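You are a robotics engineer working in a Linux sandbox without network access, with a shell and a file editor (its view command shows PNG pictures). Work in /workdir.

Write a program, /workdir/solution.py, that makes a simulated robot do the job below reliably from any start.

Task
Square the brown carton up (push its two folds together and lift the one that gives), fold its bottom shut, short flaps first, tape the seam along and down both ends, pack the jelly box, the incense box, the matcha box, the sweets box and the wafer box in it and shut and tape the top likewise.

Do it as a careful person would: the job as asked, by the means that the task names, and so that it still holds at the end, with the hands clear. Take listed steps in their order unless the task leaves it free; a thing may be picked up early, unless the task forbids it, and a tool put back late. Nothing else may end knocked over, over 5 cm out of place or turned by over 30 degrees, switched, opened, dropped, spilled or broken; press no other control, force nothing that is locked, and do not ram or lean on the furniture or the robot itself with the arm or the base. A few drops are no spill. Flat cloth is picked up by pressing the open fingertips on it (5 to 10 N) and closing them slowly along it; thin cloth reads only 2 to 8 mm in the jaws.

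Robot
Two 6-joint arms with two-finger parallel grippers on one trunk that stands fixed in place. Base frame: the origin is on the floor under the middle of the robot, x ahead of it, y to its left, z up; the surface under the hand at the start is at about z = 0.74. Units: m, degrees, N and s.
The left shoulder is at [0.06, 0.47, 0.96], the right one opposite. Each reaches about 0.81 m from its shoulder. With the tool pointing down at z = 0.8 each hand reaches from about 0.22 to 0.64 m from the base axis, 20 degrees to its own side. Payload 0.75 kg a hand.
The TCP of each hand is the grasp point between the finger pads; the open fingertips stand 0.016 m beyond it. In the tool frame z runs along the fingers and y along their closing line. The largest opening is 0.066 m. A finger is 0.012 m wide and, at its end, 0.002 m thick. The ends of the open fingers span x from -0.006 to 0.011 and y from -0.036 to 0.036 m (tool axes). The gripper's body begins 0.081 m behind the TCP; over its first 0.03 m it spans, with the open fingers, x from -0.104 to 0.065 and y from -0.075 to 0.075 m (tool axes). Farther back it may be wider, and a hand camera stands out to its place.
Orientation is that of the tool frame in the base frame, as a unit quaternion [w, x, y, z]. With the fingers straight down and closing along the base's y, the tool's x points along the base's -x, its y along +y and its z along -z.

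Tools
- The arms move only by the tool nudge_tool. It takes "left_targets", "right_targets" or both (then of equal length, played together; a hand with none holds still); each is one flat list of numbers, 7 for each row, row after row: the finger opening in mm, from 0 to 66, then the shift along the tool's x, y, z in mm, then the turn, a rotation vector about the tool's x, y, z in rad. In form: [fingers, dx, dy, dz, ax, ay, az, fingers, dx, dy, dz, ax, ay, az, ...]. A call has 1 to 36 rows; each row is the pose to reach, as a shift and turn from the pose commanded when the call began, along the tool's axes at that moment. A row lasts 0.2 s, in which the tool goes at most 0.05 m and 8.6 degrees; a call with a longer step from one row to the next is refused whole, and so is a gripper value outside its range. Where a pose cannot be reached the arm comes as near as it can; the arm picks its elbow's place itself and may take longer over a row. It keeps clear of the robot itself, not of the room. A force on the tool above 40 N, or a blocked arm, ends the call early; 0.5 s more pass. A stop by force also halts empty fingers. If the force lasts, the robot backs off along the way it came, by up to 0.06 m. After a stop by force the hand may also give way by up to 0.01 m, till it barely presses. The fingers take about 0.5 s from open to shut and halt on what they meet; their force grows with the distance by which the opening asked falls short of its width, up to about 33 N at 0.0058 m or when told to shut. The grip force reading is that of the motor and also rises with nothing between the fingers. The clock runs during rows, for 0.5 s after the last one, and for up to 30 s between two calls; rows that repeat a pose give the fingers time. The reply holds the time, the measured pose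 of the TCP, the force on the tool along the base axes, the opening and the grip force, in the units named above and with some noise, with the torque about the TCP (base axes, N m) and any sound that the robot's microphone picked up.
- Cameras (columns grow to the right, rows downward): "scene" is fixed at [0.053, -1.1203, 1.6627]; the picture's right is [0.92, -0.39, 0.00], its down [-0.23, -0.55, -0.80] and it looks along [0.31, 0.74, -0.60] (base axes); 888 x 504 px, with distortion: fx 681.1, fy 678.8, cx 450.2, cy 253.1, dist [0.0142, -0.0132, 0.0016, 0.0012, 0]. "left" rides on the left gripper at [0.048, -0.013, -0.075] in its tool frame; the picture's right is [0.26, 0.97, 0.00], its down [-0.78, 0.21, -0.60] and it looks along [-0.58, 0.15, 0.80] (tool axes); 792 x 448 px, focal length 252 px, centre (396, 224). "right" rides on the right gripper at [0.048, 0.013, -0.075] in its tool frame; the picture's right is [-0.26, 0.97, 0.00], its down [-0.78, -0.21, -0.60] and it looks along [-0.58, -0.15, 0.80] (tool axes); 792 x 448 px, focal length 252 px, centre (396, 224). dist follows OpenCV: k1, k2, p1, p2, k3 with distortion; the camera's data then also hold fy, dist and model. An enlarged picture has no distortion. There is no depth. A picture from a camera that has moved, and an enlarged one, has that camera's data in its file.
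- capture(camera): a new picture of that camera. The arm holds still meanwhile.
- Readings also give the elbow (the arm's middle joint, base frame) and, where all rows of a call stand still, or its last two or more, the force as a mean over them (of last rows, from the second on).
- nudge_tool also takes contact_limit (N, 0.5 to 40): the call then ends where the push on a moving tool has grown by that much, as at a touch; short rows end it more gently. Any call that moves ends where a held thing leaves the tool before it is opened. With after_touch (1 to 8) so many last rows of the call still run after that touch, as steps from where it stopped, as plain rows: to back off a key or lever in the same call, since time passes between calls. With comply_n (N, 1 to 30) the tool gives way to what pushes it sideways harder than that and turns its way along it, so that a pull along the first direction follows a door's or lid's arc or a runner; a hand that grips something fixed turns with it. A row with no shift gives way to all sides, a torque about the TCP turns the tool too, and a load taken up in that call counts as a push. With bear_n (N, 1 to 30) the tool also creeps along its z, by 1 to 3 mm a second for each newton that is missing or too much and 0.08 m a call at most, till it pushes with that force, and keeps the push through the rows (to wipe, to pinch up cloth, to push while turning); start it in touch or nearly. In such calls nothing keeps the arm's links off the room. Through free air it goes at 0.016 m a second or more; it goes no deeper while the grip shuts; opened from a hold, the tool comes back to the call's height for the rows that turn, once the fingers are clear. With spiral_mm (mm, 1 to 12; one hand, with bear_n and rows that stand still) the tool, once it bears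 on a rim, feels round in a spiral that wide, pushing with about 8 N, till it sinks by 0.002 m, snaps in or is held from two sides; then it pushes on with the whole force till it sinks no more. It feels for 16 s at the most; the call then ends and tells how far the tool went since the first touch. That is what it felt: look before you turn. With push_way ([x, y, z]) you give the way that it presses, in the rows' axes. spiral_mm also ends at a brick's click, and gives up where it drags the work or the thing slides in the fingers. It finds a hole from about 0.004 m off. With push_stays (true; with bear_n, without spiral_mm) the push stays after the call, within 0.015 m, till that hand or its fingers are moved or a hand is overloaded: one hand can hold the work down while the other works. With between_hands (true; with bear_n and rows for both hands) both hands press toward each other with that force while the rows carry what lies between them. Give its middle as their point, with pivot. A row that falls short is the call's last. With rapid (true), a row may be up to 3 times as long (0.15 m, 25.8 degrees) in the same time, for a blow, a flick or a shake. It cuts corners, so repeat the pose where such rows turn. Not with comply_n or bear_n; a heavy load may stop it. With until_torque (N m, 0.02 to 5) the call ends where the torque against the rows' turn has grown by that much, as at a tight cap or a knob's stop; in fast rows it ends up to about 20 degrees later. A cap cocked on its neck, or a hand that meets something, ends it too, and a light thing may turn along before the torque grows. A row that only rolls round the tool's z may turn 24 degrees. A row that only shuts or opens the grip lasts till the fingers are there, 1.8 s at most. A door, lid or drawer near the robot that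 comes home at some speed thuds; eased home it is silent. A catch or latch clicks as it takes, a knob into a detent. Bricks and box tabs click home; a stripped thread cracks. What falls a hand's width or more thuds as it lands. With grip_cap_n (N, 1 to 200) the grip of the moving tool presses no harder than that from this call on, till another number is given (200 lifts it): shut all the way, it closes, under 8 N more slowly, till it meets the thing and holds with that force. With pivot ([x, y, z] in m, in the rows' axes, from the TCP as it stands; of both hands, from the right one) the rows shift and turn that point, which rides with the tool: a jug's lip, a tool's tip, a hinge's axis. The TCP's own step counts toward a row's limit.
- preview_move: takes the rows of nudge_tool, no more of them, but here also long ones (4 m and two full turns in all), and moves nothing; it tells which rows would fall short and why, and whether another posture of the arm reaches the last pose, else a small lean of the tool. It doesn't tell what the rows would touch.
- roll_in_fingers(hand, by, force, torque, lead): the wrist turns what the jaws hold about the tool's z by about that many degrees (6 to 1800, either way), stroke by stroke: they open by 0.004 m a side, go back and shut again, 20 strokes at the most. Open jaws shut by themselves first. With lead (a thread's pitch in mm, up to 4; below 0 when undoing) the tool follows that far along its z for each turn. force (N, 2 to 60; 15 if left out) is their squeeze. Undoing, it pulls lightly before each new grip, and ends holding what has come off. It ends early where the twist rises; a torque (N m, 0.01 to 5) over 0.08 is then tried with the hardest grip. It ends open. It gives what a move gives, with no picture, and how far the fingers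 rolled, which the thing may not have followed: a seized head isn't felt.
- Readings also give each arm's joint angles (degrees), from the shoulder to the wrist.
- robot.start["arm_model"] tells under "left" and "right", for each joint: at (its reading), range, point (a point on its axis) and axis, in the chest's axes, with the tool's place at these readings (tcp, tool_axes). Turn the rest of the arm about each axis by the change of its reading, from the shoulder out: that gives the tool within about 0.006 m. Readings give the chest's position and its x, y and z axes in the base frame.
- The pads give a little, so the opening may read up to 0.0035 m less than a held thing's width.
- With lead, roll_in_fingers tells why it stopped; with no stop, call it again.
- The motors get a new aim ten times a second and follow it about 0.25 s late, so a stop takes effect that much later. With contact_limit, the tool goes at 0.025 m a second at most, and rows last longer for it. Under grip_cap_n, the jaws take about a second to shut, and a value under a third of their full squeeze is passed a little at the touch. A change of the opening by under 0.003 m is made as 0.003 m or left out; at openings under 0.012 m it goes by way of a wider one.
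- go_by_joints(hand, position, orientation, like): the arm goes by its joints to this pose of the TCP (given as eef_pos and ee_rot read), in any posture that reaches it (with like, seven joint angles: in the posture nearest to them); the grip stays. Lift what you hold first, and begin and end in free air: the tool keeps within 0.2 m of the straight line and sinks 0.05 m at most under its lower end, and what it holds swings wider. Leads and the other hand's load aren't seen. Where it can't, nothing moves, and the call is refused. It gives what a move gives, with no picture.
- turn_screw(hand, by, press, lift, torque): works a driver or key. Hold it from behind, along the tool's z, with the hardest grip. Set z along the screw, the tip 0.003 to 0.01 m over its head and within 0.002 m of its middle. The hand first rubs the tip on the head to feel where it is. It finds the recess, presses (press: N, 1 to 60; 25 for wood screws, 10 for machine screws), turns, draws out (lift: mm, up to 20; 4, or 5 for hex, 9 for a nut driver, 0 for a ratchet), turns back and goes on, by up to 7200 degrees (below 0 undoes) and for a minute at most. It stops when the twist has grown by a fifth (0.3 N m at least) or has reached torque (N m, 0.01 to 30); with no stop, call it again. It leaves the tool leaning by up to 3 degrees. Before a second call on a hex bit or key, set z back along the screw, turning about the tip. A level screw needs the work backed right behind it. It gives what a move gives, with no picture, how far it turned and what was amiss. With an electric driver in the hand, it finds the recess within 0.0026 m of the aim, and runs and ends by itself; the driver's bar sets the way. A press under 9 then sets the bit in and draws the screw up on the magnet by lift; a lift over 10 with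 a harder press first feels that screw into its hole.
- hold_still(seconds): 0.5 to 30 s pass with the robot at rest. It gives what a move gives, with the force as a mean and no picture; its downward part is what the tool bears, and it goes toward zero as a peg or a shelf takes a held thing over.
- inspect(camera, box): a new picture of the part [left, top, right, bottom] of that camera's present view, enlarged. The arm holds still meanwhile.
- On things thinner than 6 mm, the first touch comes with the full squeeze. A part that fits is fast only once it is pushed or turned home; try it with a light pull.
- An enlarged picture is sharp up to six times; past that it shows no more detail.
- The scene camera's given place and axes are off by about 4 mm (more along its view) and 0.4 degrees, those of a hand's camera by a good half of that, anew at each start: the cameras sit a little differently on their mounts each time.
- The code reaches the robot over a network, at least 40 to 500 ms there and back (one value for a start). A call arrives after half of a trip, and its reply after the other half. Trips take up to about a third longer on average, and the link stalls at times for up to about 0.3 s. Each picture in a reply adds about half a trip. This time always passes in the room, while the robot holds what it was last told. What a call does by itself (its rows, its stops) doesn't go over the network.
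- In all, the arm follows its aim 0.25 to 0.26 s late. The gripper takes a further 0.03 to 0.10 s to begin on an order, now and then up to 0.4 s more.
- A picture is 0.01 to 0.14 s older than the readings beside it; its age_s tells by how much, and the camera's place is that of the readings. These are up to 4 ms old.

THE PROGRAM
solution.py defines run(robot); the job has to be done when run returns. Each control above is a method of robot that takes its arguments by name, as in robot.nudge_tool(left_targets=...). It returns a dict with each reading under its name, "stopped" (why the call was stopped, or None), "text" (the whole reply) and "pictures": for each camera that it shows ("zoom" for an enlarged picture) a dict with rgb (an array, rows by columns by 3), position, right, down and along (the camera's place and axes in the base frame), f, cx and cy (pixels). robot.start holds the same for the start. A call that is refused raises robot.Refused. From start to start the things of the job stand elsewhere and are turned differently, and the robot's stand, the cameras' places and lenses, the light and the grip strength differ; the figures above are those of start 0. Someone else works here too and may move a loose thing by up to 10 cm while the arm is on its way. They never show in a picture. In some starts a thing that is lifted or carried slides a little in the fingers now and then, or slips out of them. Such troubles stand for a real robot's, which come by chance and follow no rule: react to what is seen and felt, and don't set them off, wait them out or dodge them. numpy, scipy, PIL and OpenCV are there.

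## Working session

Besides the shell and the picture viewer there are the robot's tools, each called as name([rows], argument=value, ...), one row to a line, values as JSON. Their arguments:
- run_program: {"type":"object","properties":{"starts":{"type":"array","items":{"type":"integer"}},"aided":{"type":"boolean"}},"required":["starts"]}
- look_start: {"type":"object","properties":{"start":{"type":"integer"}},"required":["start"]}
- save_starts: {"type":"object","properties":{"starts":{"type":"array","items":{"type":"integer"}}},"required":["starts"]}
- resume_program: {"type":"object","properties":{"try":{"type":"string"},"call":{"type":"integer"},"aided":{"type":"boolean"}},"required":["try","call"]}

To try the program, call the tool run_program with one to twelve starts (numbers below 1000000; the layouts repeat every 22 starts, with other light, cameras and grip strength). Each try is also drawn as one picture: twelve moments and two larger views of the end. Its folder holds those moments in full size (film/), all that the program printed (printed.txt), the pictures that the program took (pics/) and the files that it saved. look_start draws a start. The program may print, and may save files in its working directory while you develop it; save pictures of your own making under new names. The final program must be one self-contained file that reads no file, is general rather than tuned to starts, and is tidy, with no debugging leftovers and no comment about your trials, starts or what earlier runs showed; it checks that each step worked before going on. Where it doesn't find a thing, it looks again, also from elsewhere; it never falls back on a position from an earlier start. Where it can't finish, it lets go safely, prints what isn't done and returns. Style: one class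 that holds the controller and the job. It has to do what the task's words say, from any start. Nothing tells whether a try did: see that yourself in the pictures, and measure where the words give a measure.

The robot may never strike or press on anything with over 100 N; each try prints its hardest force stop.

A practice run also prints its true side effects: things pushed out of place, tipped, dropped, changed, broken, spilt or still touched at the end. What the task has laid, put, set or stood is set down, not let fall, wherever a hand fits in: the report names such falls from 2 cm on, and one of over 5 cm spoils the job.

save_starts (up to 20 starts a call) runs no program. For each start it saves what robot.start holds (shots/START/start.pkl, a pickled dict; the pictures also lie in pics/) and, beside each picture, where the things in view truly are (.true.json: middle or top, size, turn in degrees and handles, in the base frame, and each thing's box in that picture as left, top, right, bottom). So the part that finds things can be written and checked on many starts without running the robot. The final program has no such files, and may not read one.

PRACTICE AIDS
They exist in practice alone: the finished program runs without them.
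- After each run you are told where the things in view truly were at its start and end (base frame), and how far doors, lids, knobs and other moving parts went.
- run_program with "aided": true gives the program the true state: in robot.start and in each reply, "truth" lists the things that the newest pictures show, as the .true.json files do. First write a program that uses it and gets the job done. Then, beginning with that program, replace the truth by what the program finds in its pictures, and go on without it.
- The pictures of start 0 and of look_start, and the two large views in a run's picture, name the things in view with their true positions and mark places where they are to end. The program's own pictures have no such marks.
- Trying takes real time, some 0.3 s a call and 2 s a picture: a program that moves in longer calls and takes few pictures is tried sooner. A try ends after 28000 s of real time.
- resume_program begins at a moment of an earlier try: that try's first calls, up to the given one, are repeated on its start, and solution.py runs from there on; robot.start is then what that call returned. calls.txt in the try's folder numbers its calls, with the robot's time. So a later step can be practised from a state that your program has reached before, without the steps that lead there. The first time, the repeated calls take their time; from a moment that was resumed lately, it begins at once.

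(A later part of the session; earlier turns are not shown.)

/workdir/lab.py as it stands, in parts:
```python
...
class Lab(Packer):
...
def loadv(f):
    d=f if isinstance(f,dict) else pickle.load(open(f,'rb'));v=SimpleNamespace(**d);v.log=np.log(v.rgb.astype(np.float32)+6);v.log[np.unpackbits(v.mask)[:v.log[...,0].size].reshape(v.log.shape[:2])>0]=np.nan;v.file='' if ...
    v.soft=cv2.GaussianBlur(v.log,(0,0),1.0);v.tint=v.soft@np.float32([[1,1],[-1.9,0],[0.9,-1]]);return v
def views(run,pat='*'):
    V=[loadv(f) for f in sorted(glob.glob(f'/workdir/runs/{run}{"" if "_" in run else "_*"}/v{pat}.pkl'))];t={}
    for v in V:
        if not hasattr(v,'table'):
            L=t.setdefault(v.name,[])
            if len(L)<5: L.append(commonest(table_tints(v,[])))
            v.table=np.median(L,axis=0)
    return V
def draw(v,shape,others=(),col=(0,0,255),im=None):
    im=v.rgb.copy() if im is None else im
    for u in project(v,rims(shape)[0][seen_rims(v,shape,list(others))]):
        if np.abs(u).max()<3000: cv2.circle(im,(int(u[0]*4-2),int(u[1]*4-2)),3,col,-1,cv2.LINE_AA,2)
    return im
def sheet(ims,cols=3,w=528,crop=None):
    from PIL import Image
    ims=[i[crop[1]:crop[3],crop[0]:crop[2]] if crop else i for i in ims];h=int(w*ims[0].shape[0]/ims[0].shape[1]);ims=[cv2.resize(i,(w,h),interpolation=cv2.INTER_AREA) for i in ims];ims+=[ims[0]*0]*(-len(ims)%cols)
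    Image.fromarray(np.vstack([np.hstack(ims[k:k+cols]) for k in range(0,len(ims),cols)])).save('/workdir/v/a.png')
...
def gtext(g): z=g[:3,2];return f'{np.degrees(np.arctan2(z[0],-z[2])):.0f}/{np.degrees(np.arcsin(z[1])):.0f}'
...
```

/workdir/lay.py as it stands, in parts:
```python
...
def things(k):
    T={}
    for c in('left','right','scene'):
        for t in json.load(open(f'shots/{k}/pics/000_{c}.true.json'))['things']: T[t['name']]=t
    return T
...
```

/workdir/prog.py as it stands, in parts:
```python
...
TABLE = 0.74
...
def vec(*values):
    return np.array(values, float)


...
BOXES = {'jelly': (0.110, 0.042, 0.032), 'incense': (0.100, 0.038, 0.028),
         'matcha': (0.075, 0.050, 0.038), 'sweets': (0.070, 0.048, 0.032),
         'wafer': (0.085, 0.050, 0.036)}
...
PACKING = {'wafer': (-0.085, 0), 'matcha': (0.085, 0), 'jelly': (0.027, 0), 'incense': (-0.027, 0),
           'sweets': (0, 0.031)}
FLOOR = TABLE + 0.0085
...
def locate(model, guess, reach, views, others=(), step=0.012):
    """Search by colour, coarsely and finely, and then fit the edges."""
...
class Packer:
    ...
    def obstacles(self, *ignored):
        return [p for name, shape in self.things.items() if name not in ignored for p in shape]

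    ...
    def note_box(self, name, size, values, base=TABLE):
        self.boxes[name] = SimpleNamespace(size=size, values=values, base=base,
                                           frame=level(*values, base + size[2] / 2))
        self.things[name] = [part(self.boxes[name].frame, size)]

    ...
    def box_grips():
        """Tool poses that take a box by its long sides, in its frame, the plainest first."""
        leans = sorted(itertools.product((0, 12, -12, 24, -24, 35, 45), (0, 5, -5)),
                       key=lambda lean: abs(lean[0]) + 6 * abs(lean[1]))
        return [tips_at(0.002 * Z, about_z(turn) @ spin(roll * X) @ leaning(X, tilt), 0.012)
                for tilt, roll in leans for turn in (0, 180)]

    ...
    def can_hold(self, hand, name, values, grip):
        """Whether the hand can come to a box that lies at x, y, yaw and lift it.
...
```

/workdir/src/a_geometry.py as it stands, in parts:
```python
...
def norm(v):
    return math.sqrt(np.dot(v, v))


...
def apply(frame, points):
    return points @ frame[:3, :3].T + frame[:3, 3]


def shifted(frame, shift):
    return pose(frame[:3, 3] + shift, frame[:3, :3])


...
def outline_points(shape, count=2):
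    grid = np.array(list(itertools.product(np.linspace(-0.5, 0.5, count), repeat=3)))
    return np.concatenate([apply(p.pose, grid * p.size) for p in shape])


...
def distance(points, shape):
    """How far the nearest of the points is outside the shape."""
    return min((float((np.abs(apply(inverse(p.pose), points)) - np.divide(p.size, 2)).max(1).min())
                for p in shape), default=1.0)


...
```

View /workdir/v/a.png

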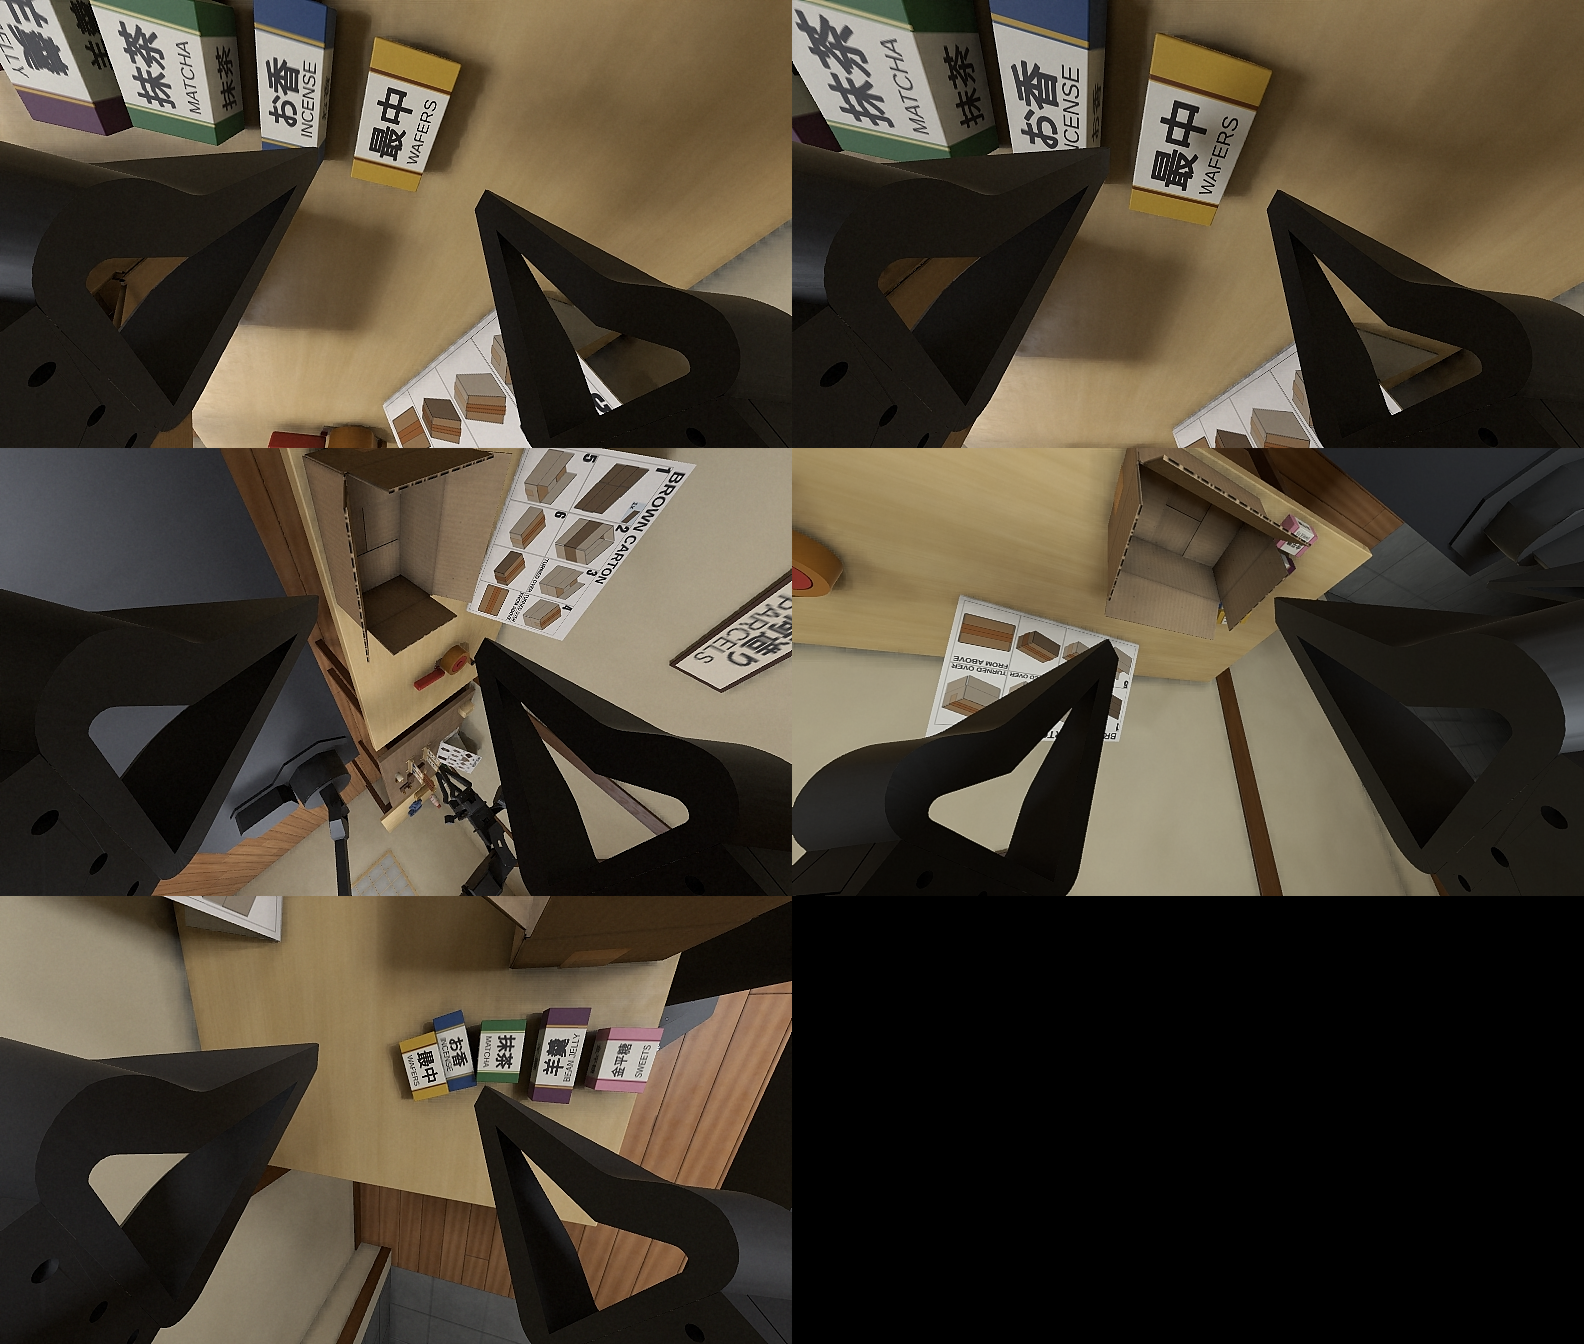

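```bash
cd /workdir && sed -n '/^#658 see_packed/,$p' runs/110_start15/log.txt | cut -c1-170 | grep -v '^Trouble' | grep -v ' true ' | head -50; cat runs/110_start15/printed.txt; cat > /tmp/a.py <<'E'
from lab import *
V={v.call:v for v in views('110_start15','04[3-4]*')}
s=Lab(None,'110_start15:over')
ims=[]
for c in (437,439,442,444):
    v=V[c];print(c,[(n,v.truth[n+' box']['centre'],v.truth[n+' box']['yaw'],v.truth[n+' box']['tilt']) for n in('wafer','incense')],s.boxes['incense'].values)
    t=v.truth['wafer box'];name='wafer'
    b=s.boxes[name];model=functools.partial(lying_box,name,b.size,base=TABLE);others=s.obstacles(name,'room')
    f=locate(model,vec(*t['centre'][:2],t['yaw']),(0.036,0.036,30),[v],others)
    print(c,name,f.values,f.score,f.share,f.tried,distance(outline_points(model(f.values), 3), others))
    ims.append(draw(v,model(f.values),others))
sheet(ims,2,660)
E
python - < /tmp/a.py
```

```text
#658 see_packed  | mid 353,-8,792 yaw 88.0 +v tilt 
#693 find_boxes RAISED the wafer box was not found
#707 find_boxes w:-3,9,0
#707 see_packed  | mid 353,-9,792 yaw 88.0 +v tilt 
#742 find_boxes w:-4,-3,3
#744 see_packed RAISED there is no free way for the left arm
#752 see_packed  | mid 353,-8,792 yaw 88.0 +v tilt 
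   !767 heard: thud
#768 see_packed wafer -4,-8,-30 yaw -2 tilt 0 e-5,6,13 | mid 353,-9,792 yaw 88.1 +v tilt 
#802 find_boxes RAISED the matcha box was not found
#843 find_boxes RAISED the matcha box was not found
#843 see_packed RAISED the matcha box was not found
#884 find_boxes RAISED the matcha box was not found
#884 see_packed RAISED the matcha box was not found
#925 find_boxes RAISED the matcha box was not found
#925 see_packed RAISED the matcha box was not found
#933 see_packed wafer -5,-7,-30 yaw -2 tilt 0 e-20,3,-0 | mid 353,-9,792 yaw 88.1 +v tilt 
#946 shift_box incense l 0/0 off 0,-1,-3 err -3,3,1
#948 see_packed wafer -5,-7,-30 yaw -2 tilt 0 e-20,3,0 | mid 353,-9,792 yaw 88.1 +v tilt 
#950 see_packed wafer -5,-7,-30 yaw -2 tilt 0 e-20,3,-0 | mid 353,-9,792 yaw 88.1 +v tilt 
#952 see_packed matcha -210,68,-33 yaw -84 tilt 0 e-86,-198,82 | mid 353,-9,792 yaw 88.1 +v tilt 
#954 see_packed matcha -210,68,-33 yaw -84 tilt 0 e-86,-198,82 | mid 353,-9,792 yaw 88.1 +v tilt 
#956 see_packed matcha -210,68,-33 yaw -84 tilt 0 e-82,-199,82 | mid 353,-9,792 yaw 88.1 +v tilt 
#958 see_packed matcha -210,68,-33 yaw -84 tilt 0 e-82,-199,82 | mid 353,-9,792 yaw 88.1 +v tilt 
#983 see_packed  | mid 351,-3,792 yaw 93.1 +v tilt 
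#999 see_packed jelly 45,-9,-24 yaw 1 tilt 90 e4,-3,1 tilt90 | mid 351,-3,792 yaw 93.3 +v tilt 
#1001 see_packed jelly 45,-9,-24 yaw 1 tilt 90 e1,-3,1 tilt90 | mid 351,-3,792 yaw 93.3 +v tilt 
#1003 see_packed jelly 45,-9,-24 yaw 1 tilt 90 e-1,4,1 tilt90 | mid 351,-3,792 yaw 93.3 +v tilt 
#1005 see_packed jelly 45,-9,-24 yaw 1 tilt 90 e-1,4,1 tilt90 | mid 351,-3,792 yaw 93.3 +v tilt 
Not done: packing the boxes, folding the top shut, taping the top
Not done: packing the boxes, folding the top shut, taping the top | troubles 16 cpu 440
437 [('wafer', [0.53, 0.228, 0.758], 108.0, 0), ('incense', [0.49, 0.207, 0.754], 107.0, 0)] [ 0.5023  0.2094 90.3109]
437 wafer [  0.5261   0.2319 108.8755] 0.6822830579187983 0.875 40 -0.009999999999999997
439 [('wafer', [0.53, 0.228, 0.758], 108.0, 0), ('incense', [0.49, 0.207, 0.754], 107.0, 0)] [ 0.5023  0.2094 90.3109]
439 wafer [  0.5264   0.2322 108.4054] 0.4656240616898031 0.725 40 -0.009999999999999997
442 [('wafer', [0.53, 0.228, 0.758], 108.0, 0), ('incense', [0.49, 0.207, 0.754], 107.0, 0)] [ 0.5023  0.2094 90.3109]
442 wafer [  0.5265   0.2317 108.559 ] 0.6847859168874434 0.9 40 -0.009999999999999997
444 [('wafer', [0.53, 0.228, 0.758], 108.0, 0), ('incense', [0.49, 0.207, 0.754], 107.0, 0)] [ 0.5023  0.2094 90.3109]
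444 wafer [  0.5259   0.2325 109.0761] 0.5672682608977795 0.9354838709677419 31 -0.009999999999999997
```

View /workdir/v/a.png

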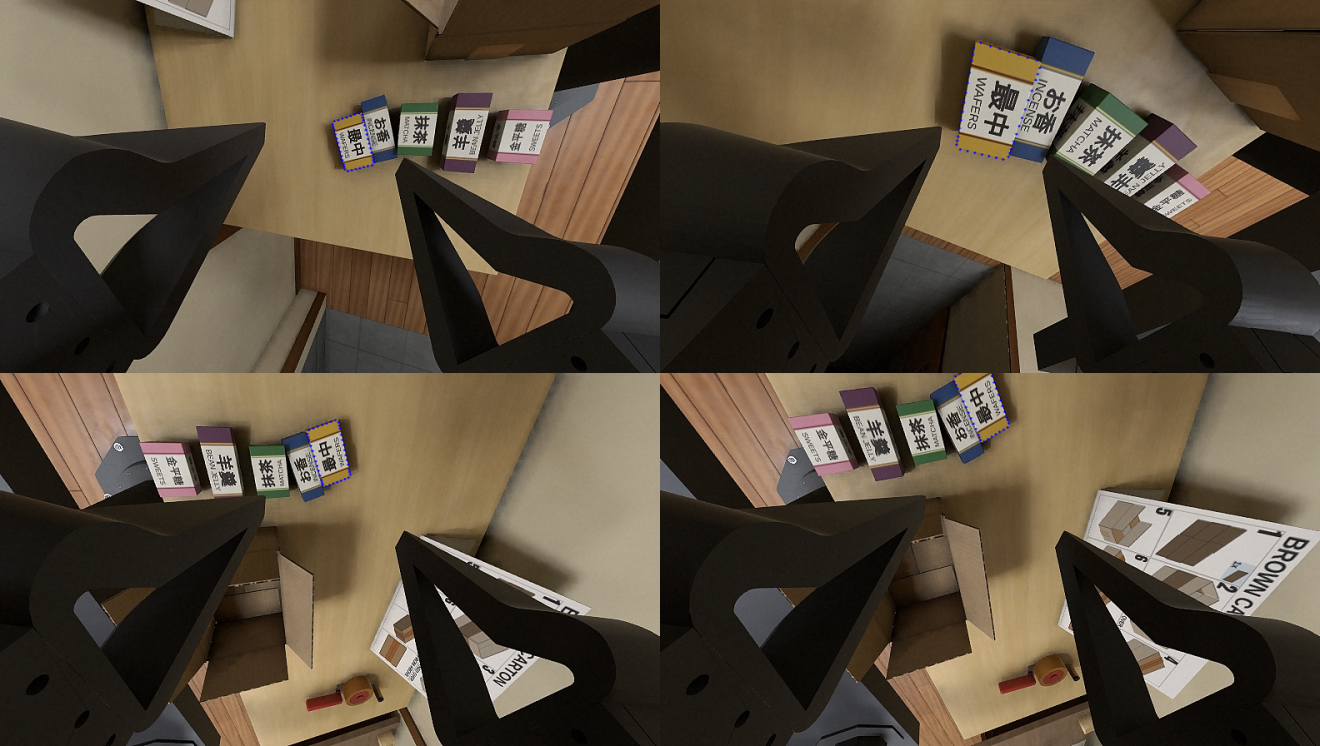

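```bash
cd /workdir && cat > /tmp/a.py <<'E'
from lab import *
V=views('110_start15','07[5-7]*')
print([(v.call,v.name) for v in V])
for v in V[:8]: print(v.call,[(n[0],v.truth[n+' box']['centre'],v.truth[n+' box']['yaw'],v.truth[n+' box']['tilt']) for n in('wafer','incense','matcha')])
sheet([v.rgb for v in V if v.call in (752,755,757,754,756,758,768,770,771)][:4],2,660)
E
python - < /tmp/a.py; sed -n 750,772p runs/110_start15/calls.txt | tr '\n' ';'; grep -n "SLOTS\s*=" -B1 -A4 src/a_geometry.py; grep -n "^PACKING\|^BENCH\|^SIDING\|^FLOOR\|^HOME\|^ASIDE" -A1 src/a_geometry.py; sed -n '/^#744/,/^#768/p' runs/110_start15/log.txt | cut -c1-150
```

```text
[(750, 'right'), (752, 'left'), (755, 'left'), (757, 'left'), (768, 'left'), (773, 'left'), (775, 'left'), (777, 'left')]
750 [('w', [0.53, 0.228, 0.758], 108.0, 0), ('i', [0.49, 0.207, 0.754], 107.0, 0), ('m', [0.435, 0.204, 0.759], 91.0, 0)]
752 [('w', [0.53, 0.228, 0.758], 108.0, 0), ('i', [0.49, 0.207, 0.754], 107.0, 0), ('m', [0.435, 0.204, 0.759], 91.0, 0)]
755 [('w', [0.53, 0.228, 0.758], 108.0, 0), ('i', [0.49, 0.207, 0.754], 107.0, 0), ('m', [0.435, 0.204, 0.759], 91.0, 0)]
757 [('w', [0.53, 0.228, 0.758], 108.0, 0), ('i', [0.49, 0.207, 0.754], 107.0, 0), ('m', [0.435, 0.204, 0.759], 91.0, 0)]
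768 [('w', [0.345, -0.001, 0.762], -3.0, 0), ('i', [0.487, 0.208, 0.754], 108.0, 0), ('m', [0.433, 0.203, 0.759], 93.0, 0)]
773 [('w', [0.345, -0.001, 0.762], -3.0, 0), ('i', [0.487, 0.208, 0.754], 108.0, 0), ('m', [0.433, 0.203, 0.759], 93.0, 0)]
775 [('w', [0.345, -0.001, 0.762], -3.0, 0), ('i', [0.487, 0.208, 0.754], 108.0, 0), ('m', [0.433, 0.203, 0.759], 93.0, 0)]
777 [('w', [0.345, -0.001, 0.762], -3.0, 0), ('i', [0.487, 0.208, 0.754], 108.0, 0), ('m', [0.433, 0.203, 0.759], 93.0, 0)]
750 2340.2 s capture;751 2353.8 s nudge_tool;752 2353.9 s capture;753 2360.1 s nudge_tool;754 2366.1 s nudge_tool;755 2366.3 s capture;756 2368.2 s nudge_tool;757 2368.3 s capture;758 2370.1 s nudge_tool;759 2372.3 s nudge_tool;760 2373.6 s nudge_tool;761 2379.7 s nudge_tool;762 2382.2 s nudge_tool;763 2384.2 s nudge_tool;764 2385.7 s nudge_tool;765 2387.1 s nudge_tool;766 2389.2 s nudge_tool;767 2390.4 s nudge_tool;768 2390.6 s capture;769 2395.1 s nudge_tool;770 2396.3 s nudge_tool;771 2404.2 s nudge_tool;772 2408.4 s nudge_tool;335-         'wafer': (0.085, 0.050, 0.036)}
336:SLOTS = {name: vec(0.298 + 0.068 * k, 0.21, 90)
337-         for k, name in enumerate(('sweets', 'jelly', 'matcha', 'incense', 'wafer'))}
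338-
339-# For each box, how far along the carton it ends up, and how high above the floor.
340-PACKING = {'wafer': (-0.085, 0), 'matcha': (0.085, 0), 'jelly': (0.027, 0), 'incense': (-0.027, 0),
152:HOME = vec(0, -25, 115, 0, 85, 0)
153:ASIDE = vec(70, -25, 115, 0, 85, 0)
154-WIDE = 0.066
--
283:BENCH = {ON_FLAPS: vec(0.36, -0.04, -90), UPRIGHT: vec(0.353, -0.002, -90)}
284:SIDING = vec(0.38, -0.2, -90)
285-FLAPS = ('near', 'right', 'far', 'left')
--
340:PACKING = {'wafer': (-0.085, 0), 'matcha': (0.085, 0), 'jelly': (0.027, 0), 'incense': (-0.027, 0),
341-           'sweets': (0, 0.031)}
342:FLOOR = TABLE + 0.0085
343-
#744 see_packed RAISED there is no free way for the left arm
Trouble: there is no free way for the left arm
#750 true 353,-8,-92,92,-30,0,-31,-0 err -1,3,1,-0,0,1,2,-0 score 253  
#752 see_packed  | mid 353,-8,792 yaw 88.0 +v tilt 
   !767 heard: thud
#768 see_packed wafer -4,-8,-30 yaw -2 tilt 0 e-5,6,13 | mid 353,-9,792 yaw 88.1 +v tilt 
```

View /workdir/v/a.png

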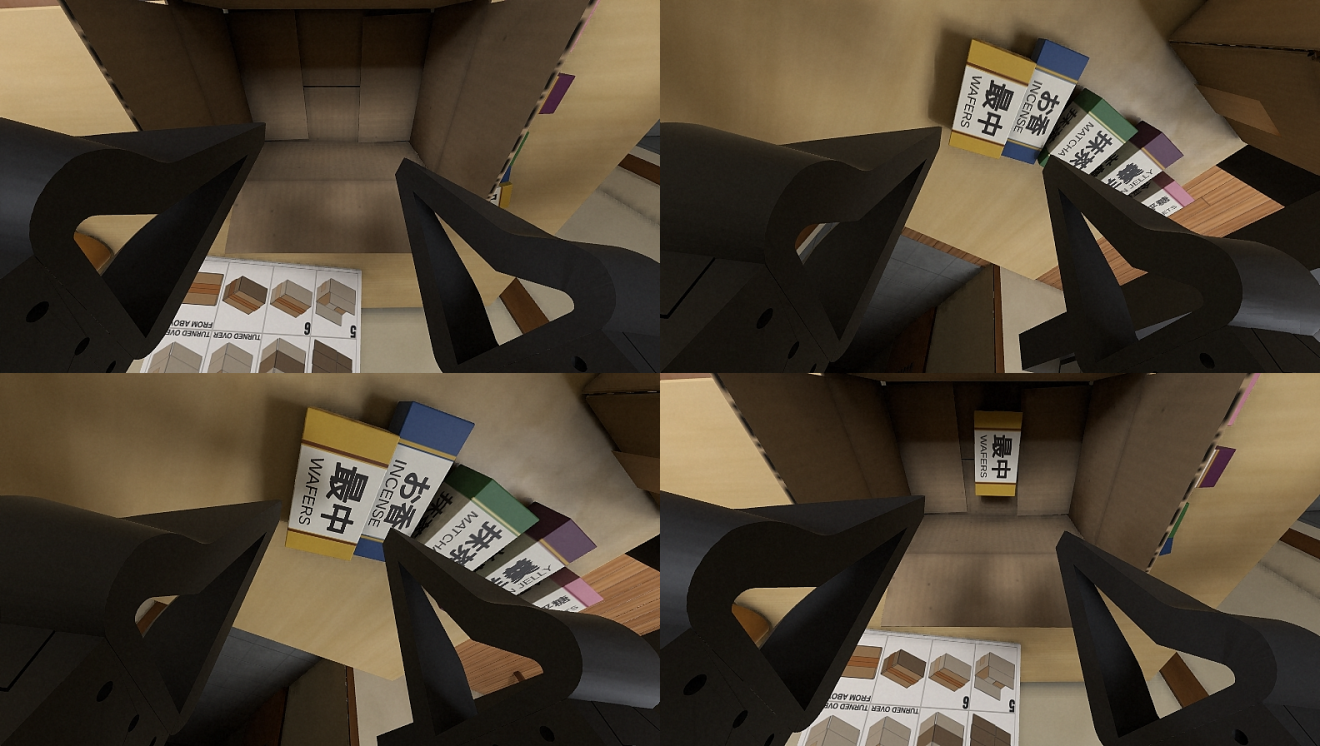

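```bash
cd /workdir && cat > /tmp/a.py <<'E'
from lab import *
import os,re
out=[];t0=time.time()
for run in sorted(glob.glob('runs/110_*'))+['runs/102_start2','runs/102_start7']:
    r=os.path.basename(run)
    if not os.path.exists(run+'/st_packed.pkl'): continue
    s=Lab(None,r+':packed');log=open(run+'/log.txt').read()
    calls=[int(c) for c in re.findall(r'#(\d+) see_packed [a-z]',log)]
    for c in calls[:7]:
        f=f'{run}/v{c:04d}_left.pkl'
        if not os.path.exists(f): continue
        v=loadv(f);ins=[]
        for n in BOXES:
            t=v.truth[n+' box'];i=abs(t['centre'][1])<.12 and abs(t['centre'][0]-.353)<.07
            s.note_box(n,BOXES[n],vec(*t['centre'][:2],t['yaw']),(FLOOR+PACKING[n][1]) if i else TABLE)
            if i: ins.append(n)
        last=[n for n in PACKING if n in ins][-1];nxt=[n for n in PACKING if n not in ins][:1]
        for name in [last]+nxt:
            b=s.boxes[name];others=s.obstacles(name,'room');base=FLOOR+PACKING[name][1]
            model=functools.partial(lying_box,name,b.size,base=base)
            g=locate(model,s.standing[:3],(0.06,0.1,90),[v],others)
            apart=distance(outline_points(model(g.values),3),others)>-0.008
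            out.append((r,c,name,name in ins,apart,round(g.score,2),round(g.share,2),g.tried,round(norm((g.values-b.values)[:2])*1000)))
    if time.time()-t0>400: break
G=[o for o in out if o[3]];B=[o for o in out if not o[3] and o[4] and o[7]>18]
print(len(G),len(B));[print(o) for o in sorted(G,key=lambda o:o[5]+o[6])[:9]];print();[print(o) for o in sorted(G,key=lambda o:o[5])[:4]];print();[print(o) for o in sorted(B,key=lambda o:-o[5]-o[6])[:6]]
s=Lab(None,'110_start10:packed')
for n in BOXES: s.things.pop(n,None)
for along in (-.06,-.03,0,.03,.06):
  row=[]
  for askew in (0,20,45,70,90,-45,-20):
    p=apply(s.carton,vec(along,0,0));s.note_box('wafer',BOXES['wafer'],vec(*p[:2],s.standing[2]+90+askew),FLOOR);s.cramped=True
    ok=[gtext(g) for g in s.box_grips() if s.can_hold('left','wafer',s.boxes['wafer'].values,shifted(g,0.004*Z))]
    row.append(ok[0] if ok else '-')
  print(along,row)
print(s.standing)
E
python - < /tmp/a.py
```

```text
63 6
('110_start11', 469, 'matcha', True, True, np.float64(0.29), np.float64(0.5), np.int64(46), 13)
('110_start10', 484, 'matcha', True, True, np.float64(0.31), np.float64(0.56), np.int64(48), 10)
('110_start21', 488, 'matcha', True, True, np.float64(0.25), np.float64(0.72), np.int64(57), 5)
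('102_start2', 458, 'matcha', True, True, np.float64(0.18), np.float64(0.79), np.int64(57), 3)
('110_start19', 610, 'matcha', True, True, np.float64(0.42), np.float64(0.56), np.int64(25), 6)
('110_start14', 525, 'sweets', True, True, np.float64(0.33), np.float64(0.76), np.int64(34), 4)
('110_start10', 530, 'sweets', True, True, np.float64(0.32), np.float64(0.79), np.int64(34), 3)
('102_start7', 456, 'matcha', True, True, np.float64(0.31), np.float64(0.81), np.int64(48), 3)
('110_start11', 485, 'matcha', True, True, np.float64(0.3), np.float64(0.83), np.int64(48), 4)

('102_start2', 458, 'matcha', True, True, np.float64(0.18), np.float64(0.79), np.int64(57), 3)
('110_start21', 488, 'matcha', True, True, np.float64(0.25), np.float64(0.72), np.int64(57), 5)
('110_start16', 504, 'sweets', True, True, np.float64(0.26), np.float64(0.97), np.int64(34), 4)
('110_start11', 469, 'matcha', True, True, np.float64(0.29), np.float64(0.5), np.int64(46), 13)

('110_start16', 489, 'sweets', False, True, np.float64(0.05), np.float64(0.75), np.int64(24), 130)
('110_start21', 519, 'sweets', False, True, np.float64(0.06), np.float64(0.58), np.int64(36), 144)
('102_start2', 489, 'sweets', False, True, np.float64(-0.01), np.float64(0.59), np.int64(34), 247)
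('110_start19', 727, 'sweets', False, True, np.float64(0.07), np.float64(0.5), np.int64(34), 146)
('110_start10', 515, 'sweets', False, True, np.float64(0.04), np.float64(0.44), np.int64(34), 291)
('110_start14', 510, 'sweets', False, True, np.float64(-0.04), np.float64(0.42), np.int64(26), 285)
-0.06 ['-', '-', '-', '-', '-', '-', '-']
-0.03 ['-', '-', '-', '-', '-', '-', '-']
0 ['-', '-', '-', '-', '-', '-', '-']
0.03 ['-', '-', '-', '-', '-', '-', '-']
0.06 ['-', '-', '-', '-', '-', '-', '-']
[  0.3523  -0.0054 -90.5324  92.454  -31.8267   0.5293 -30.674   -0.6698]
```

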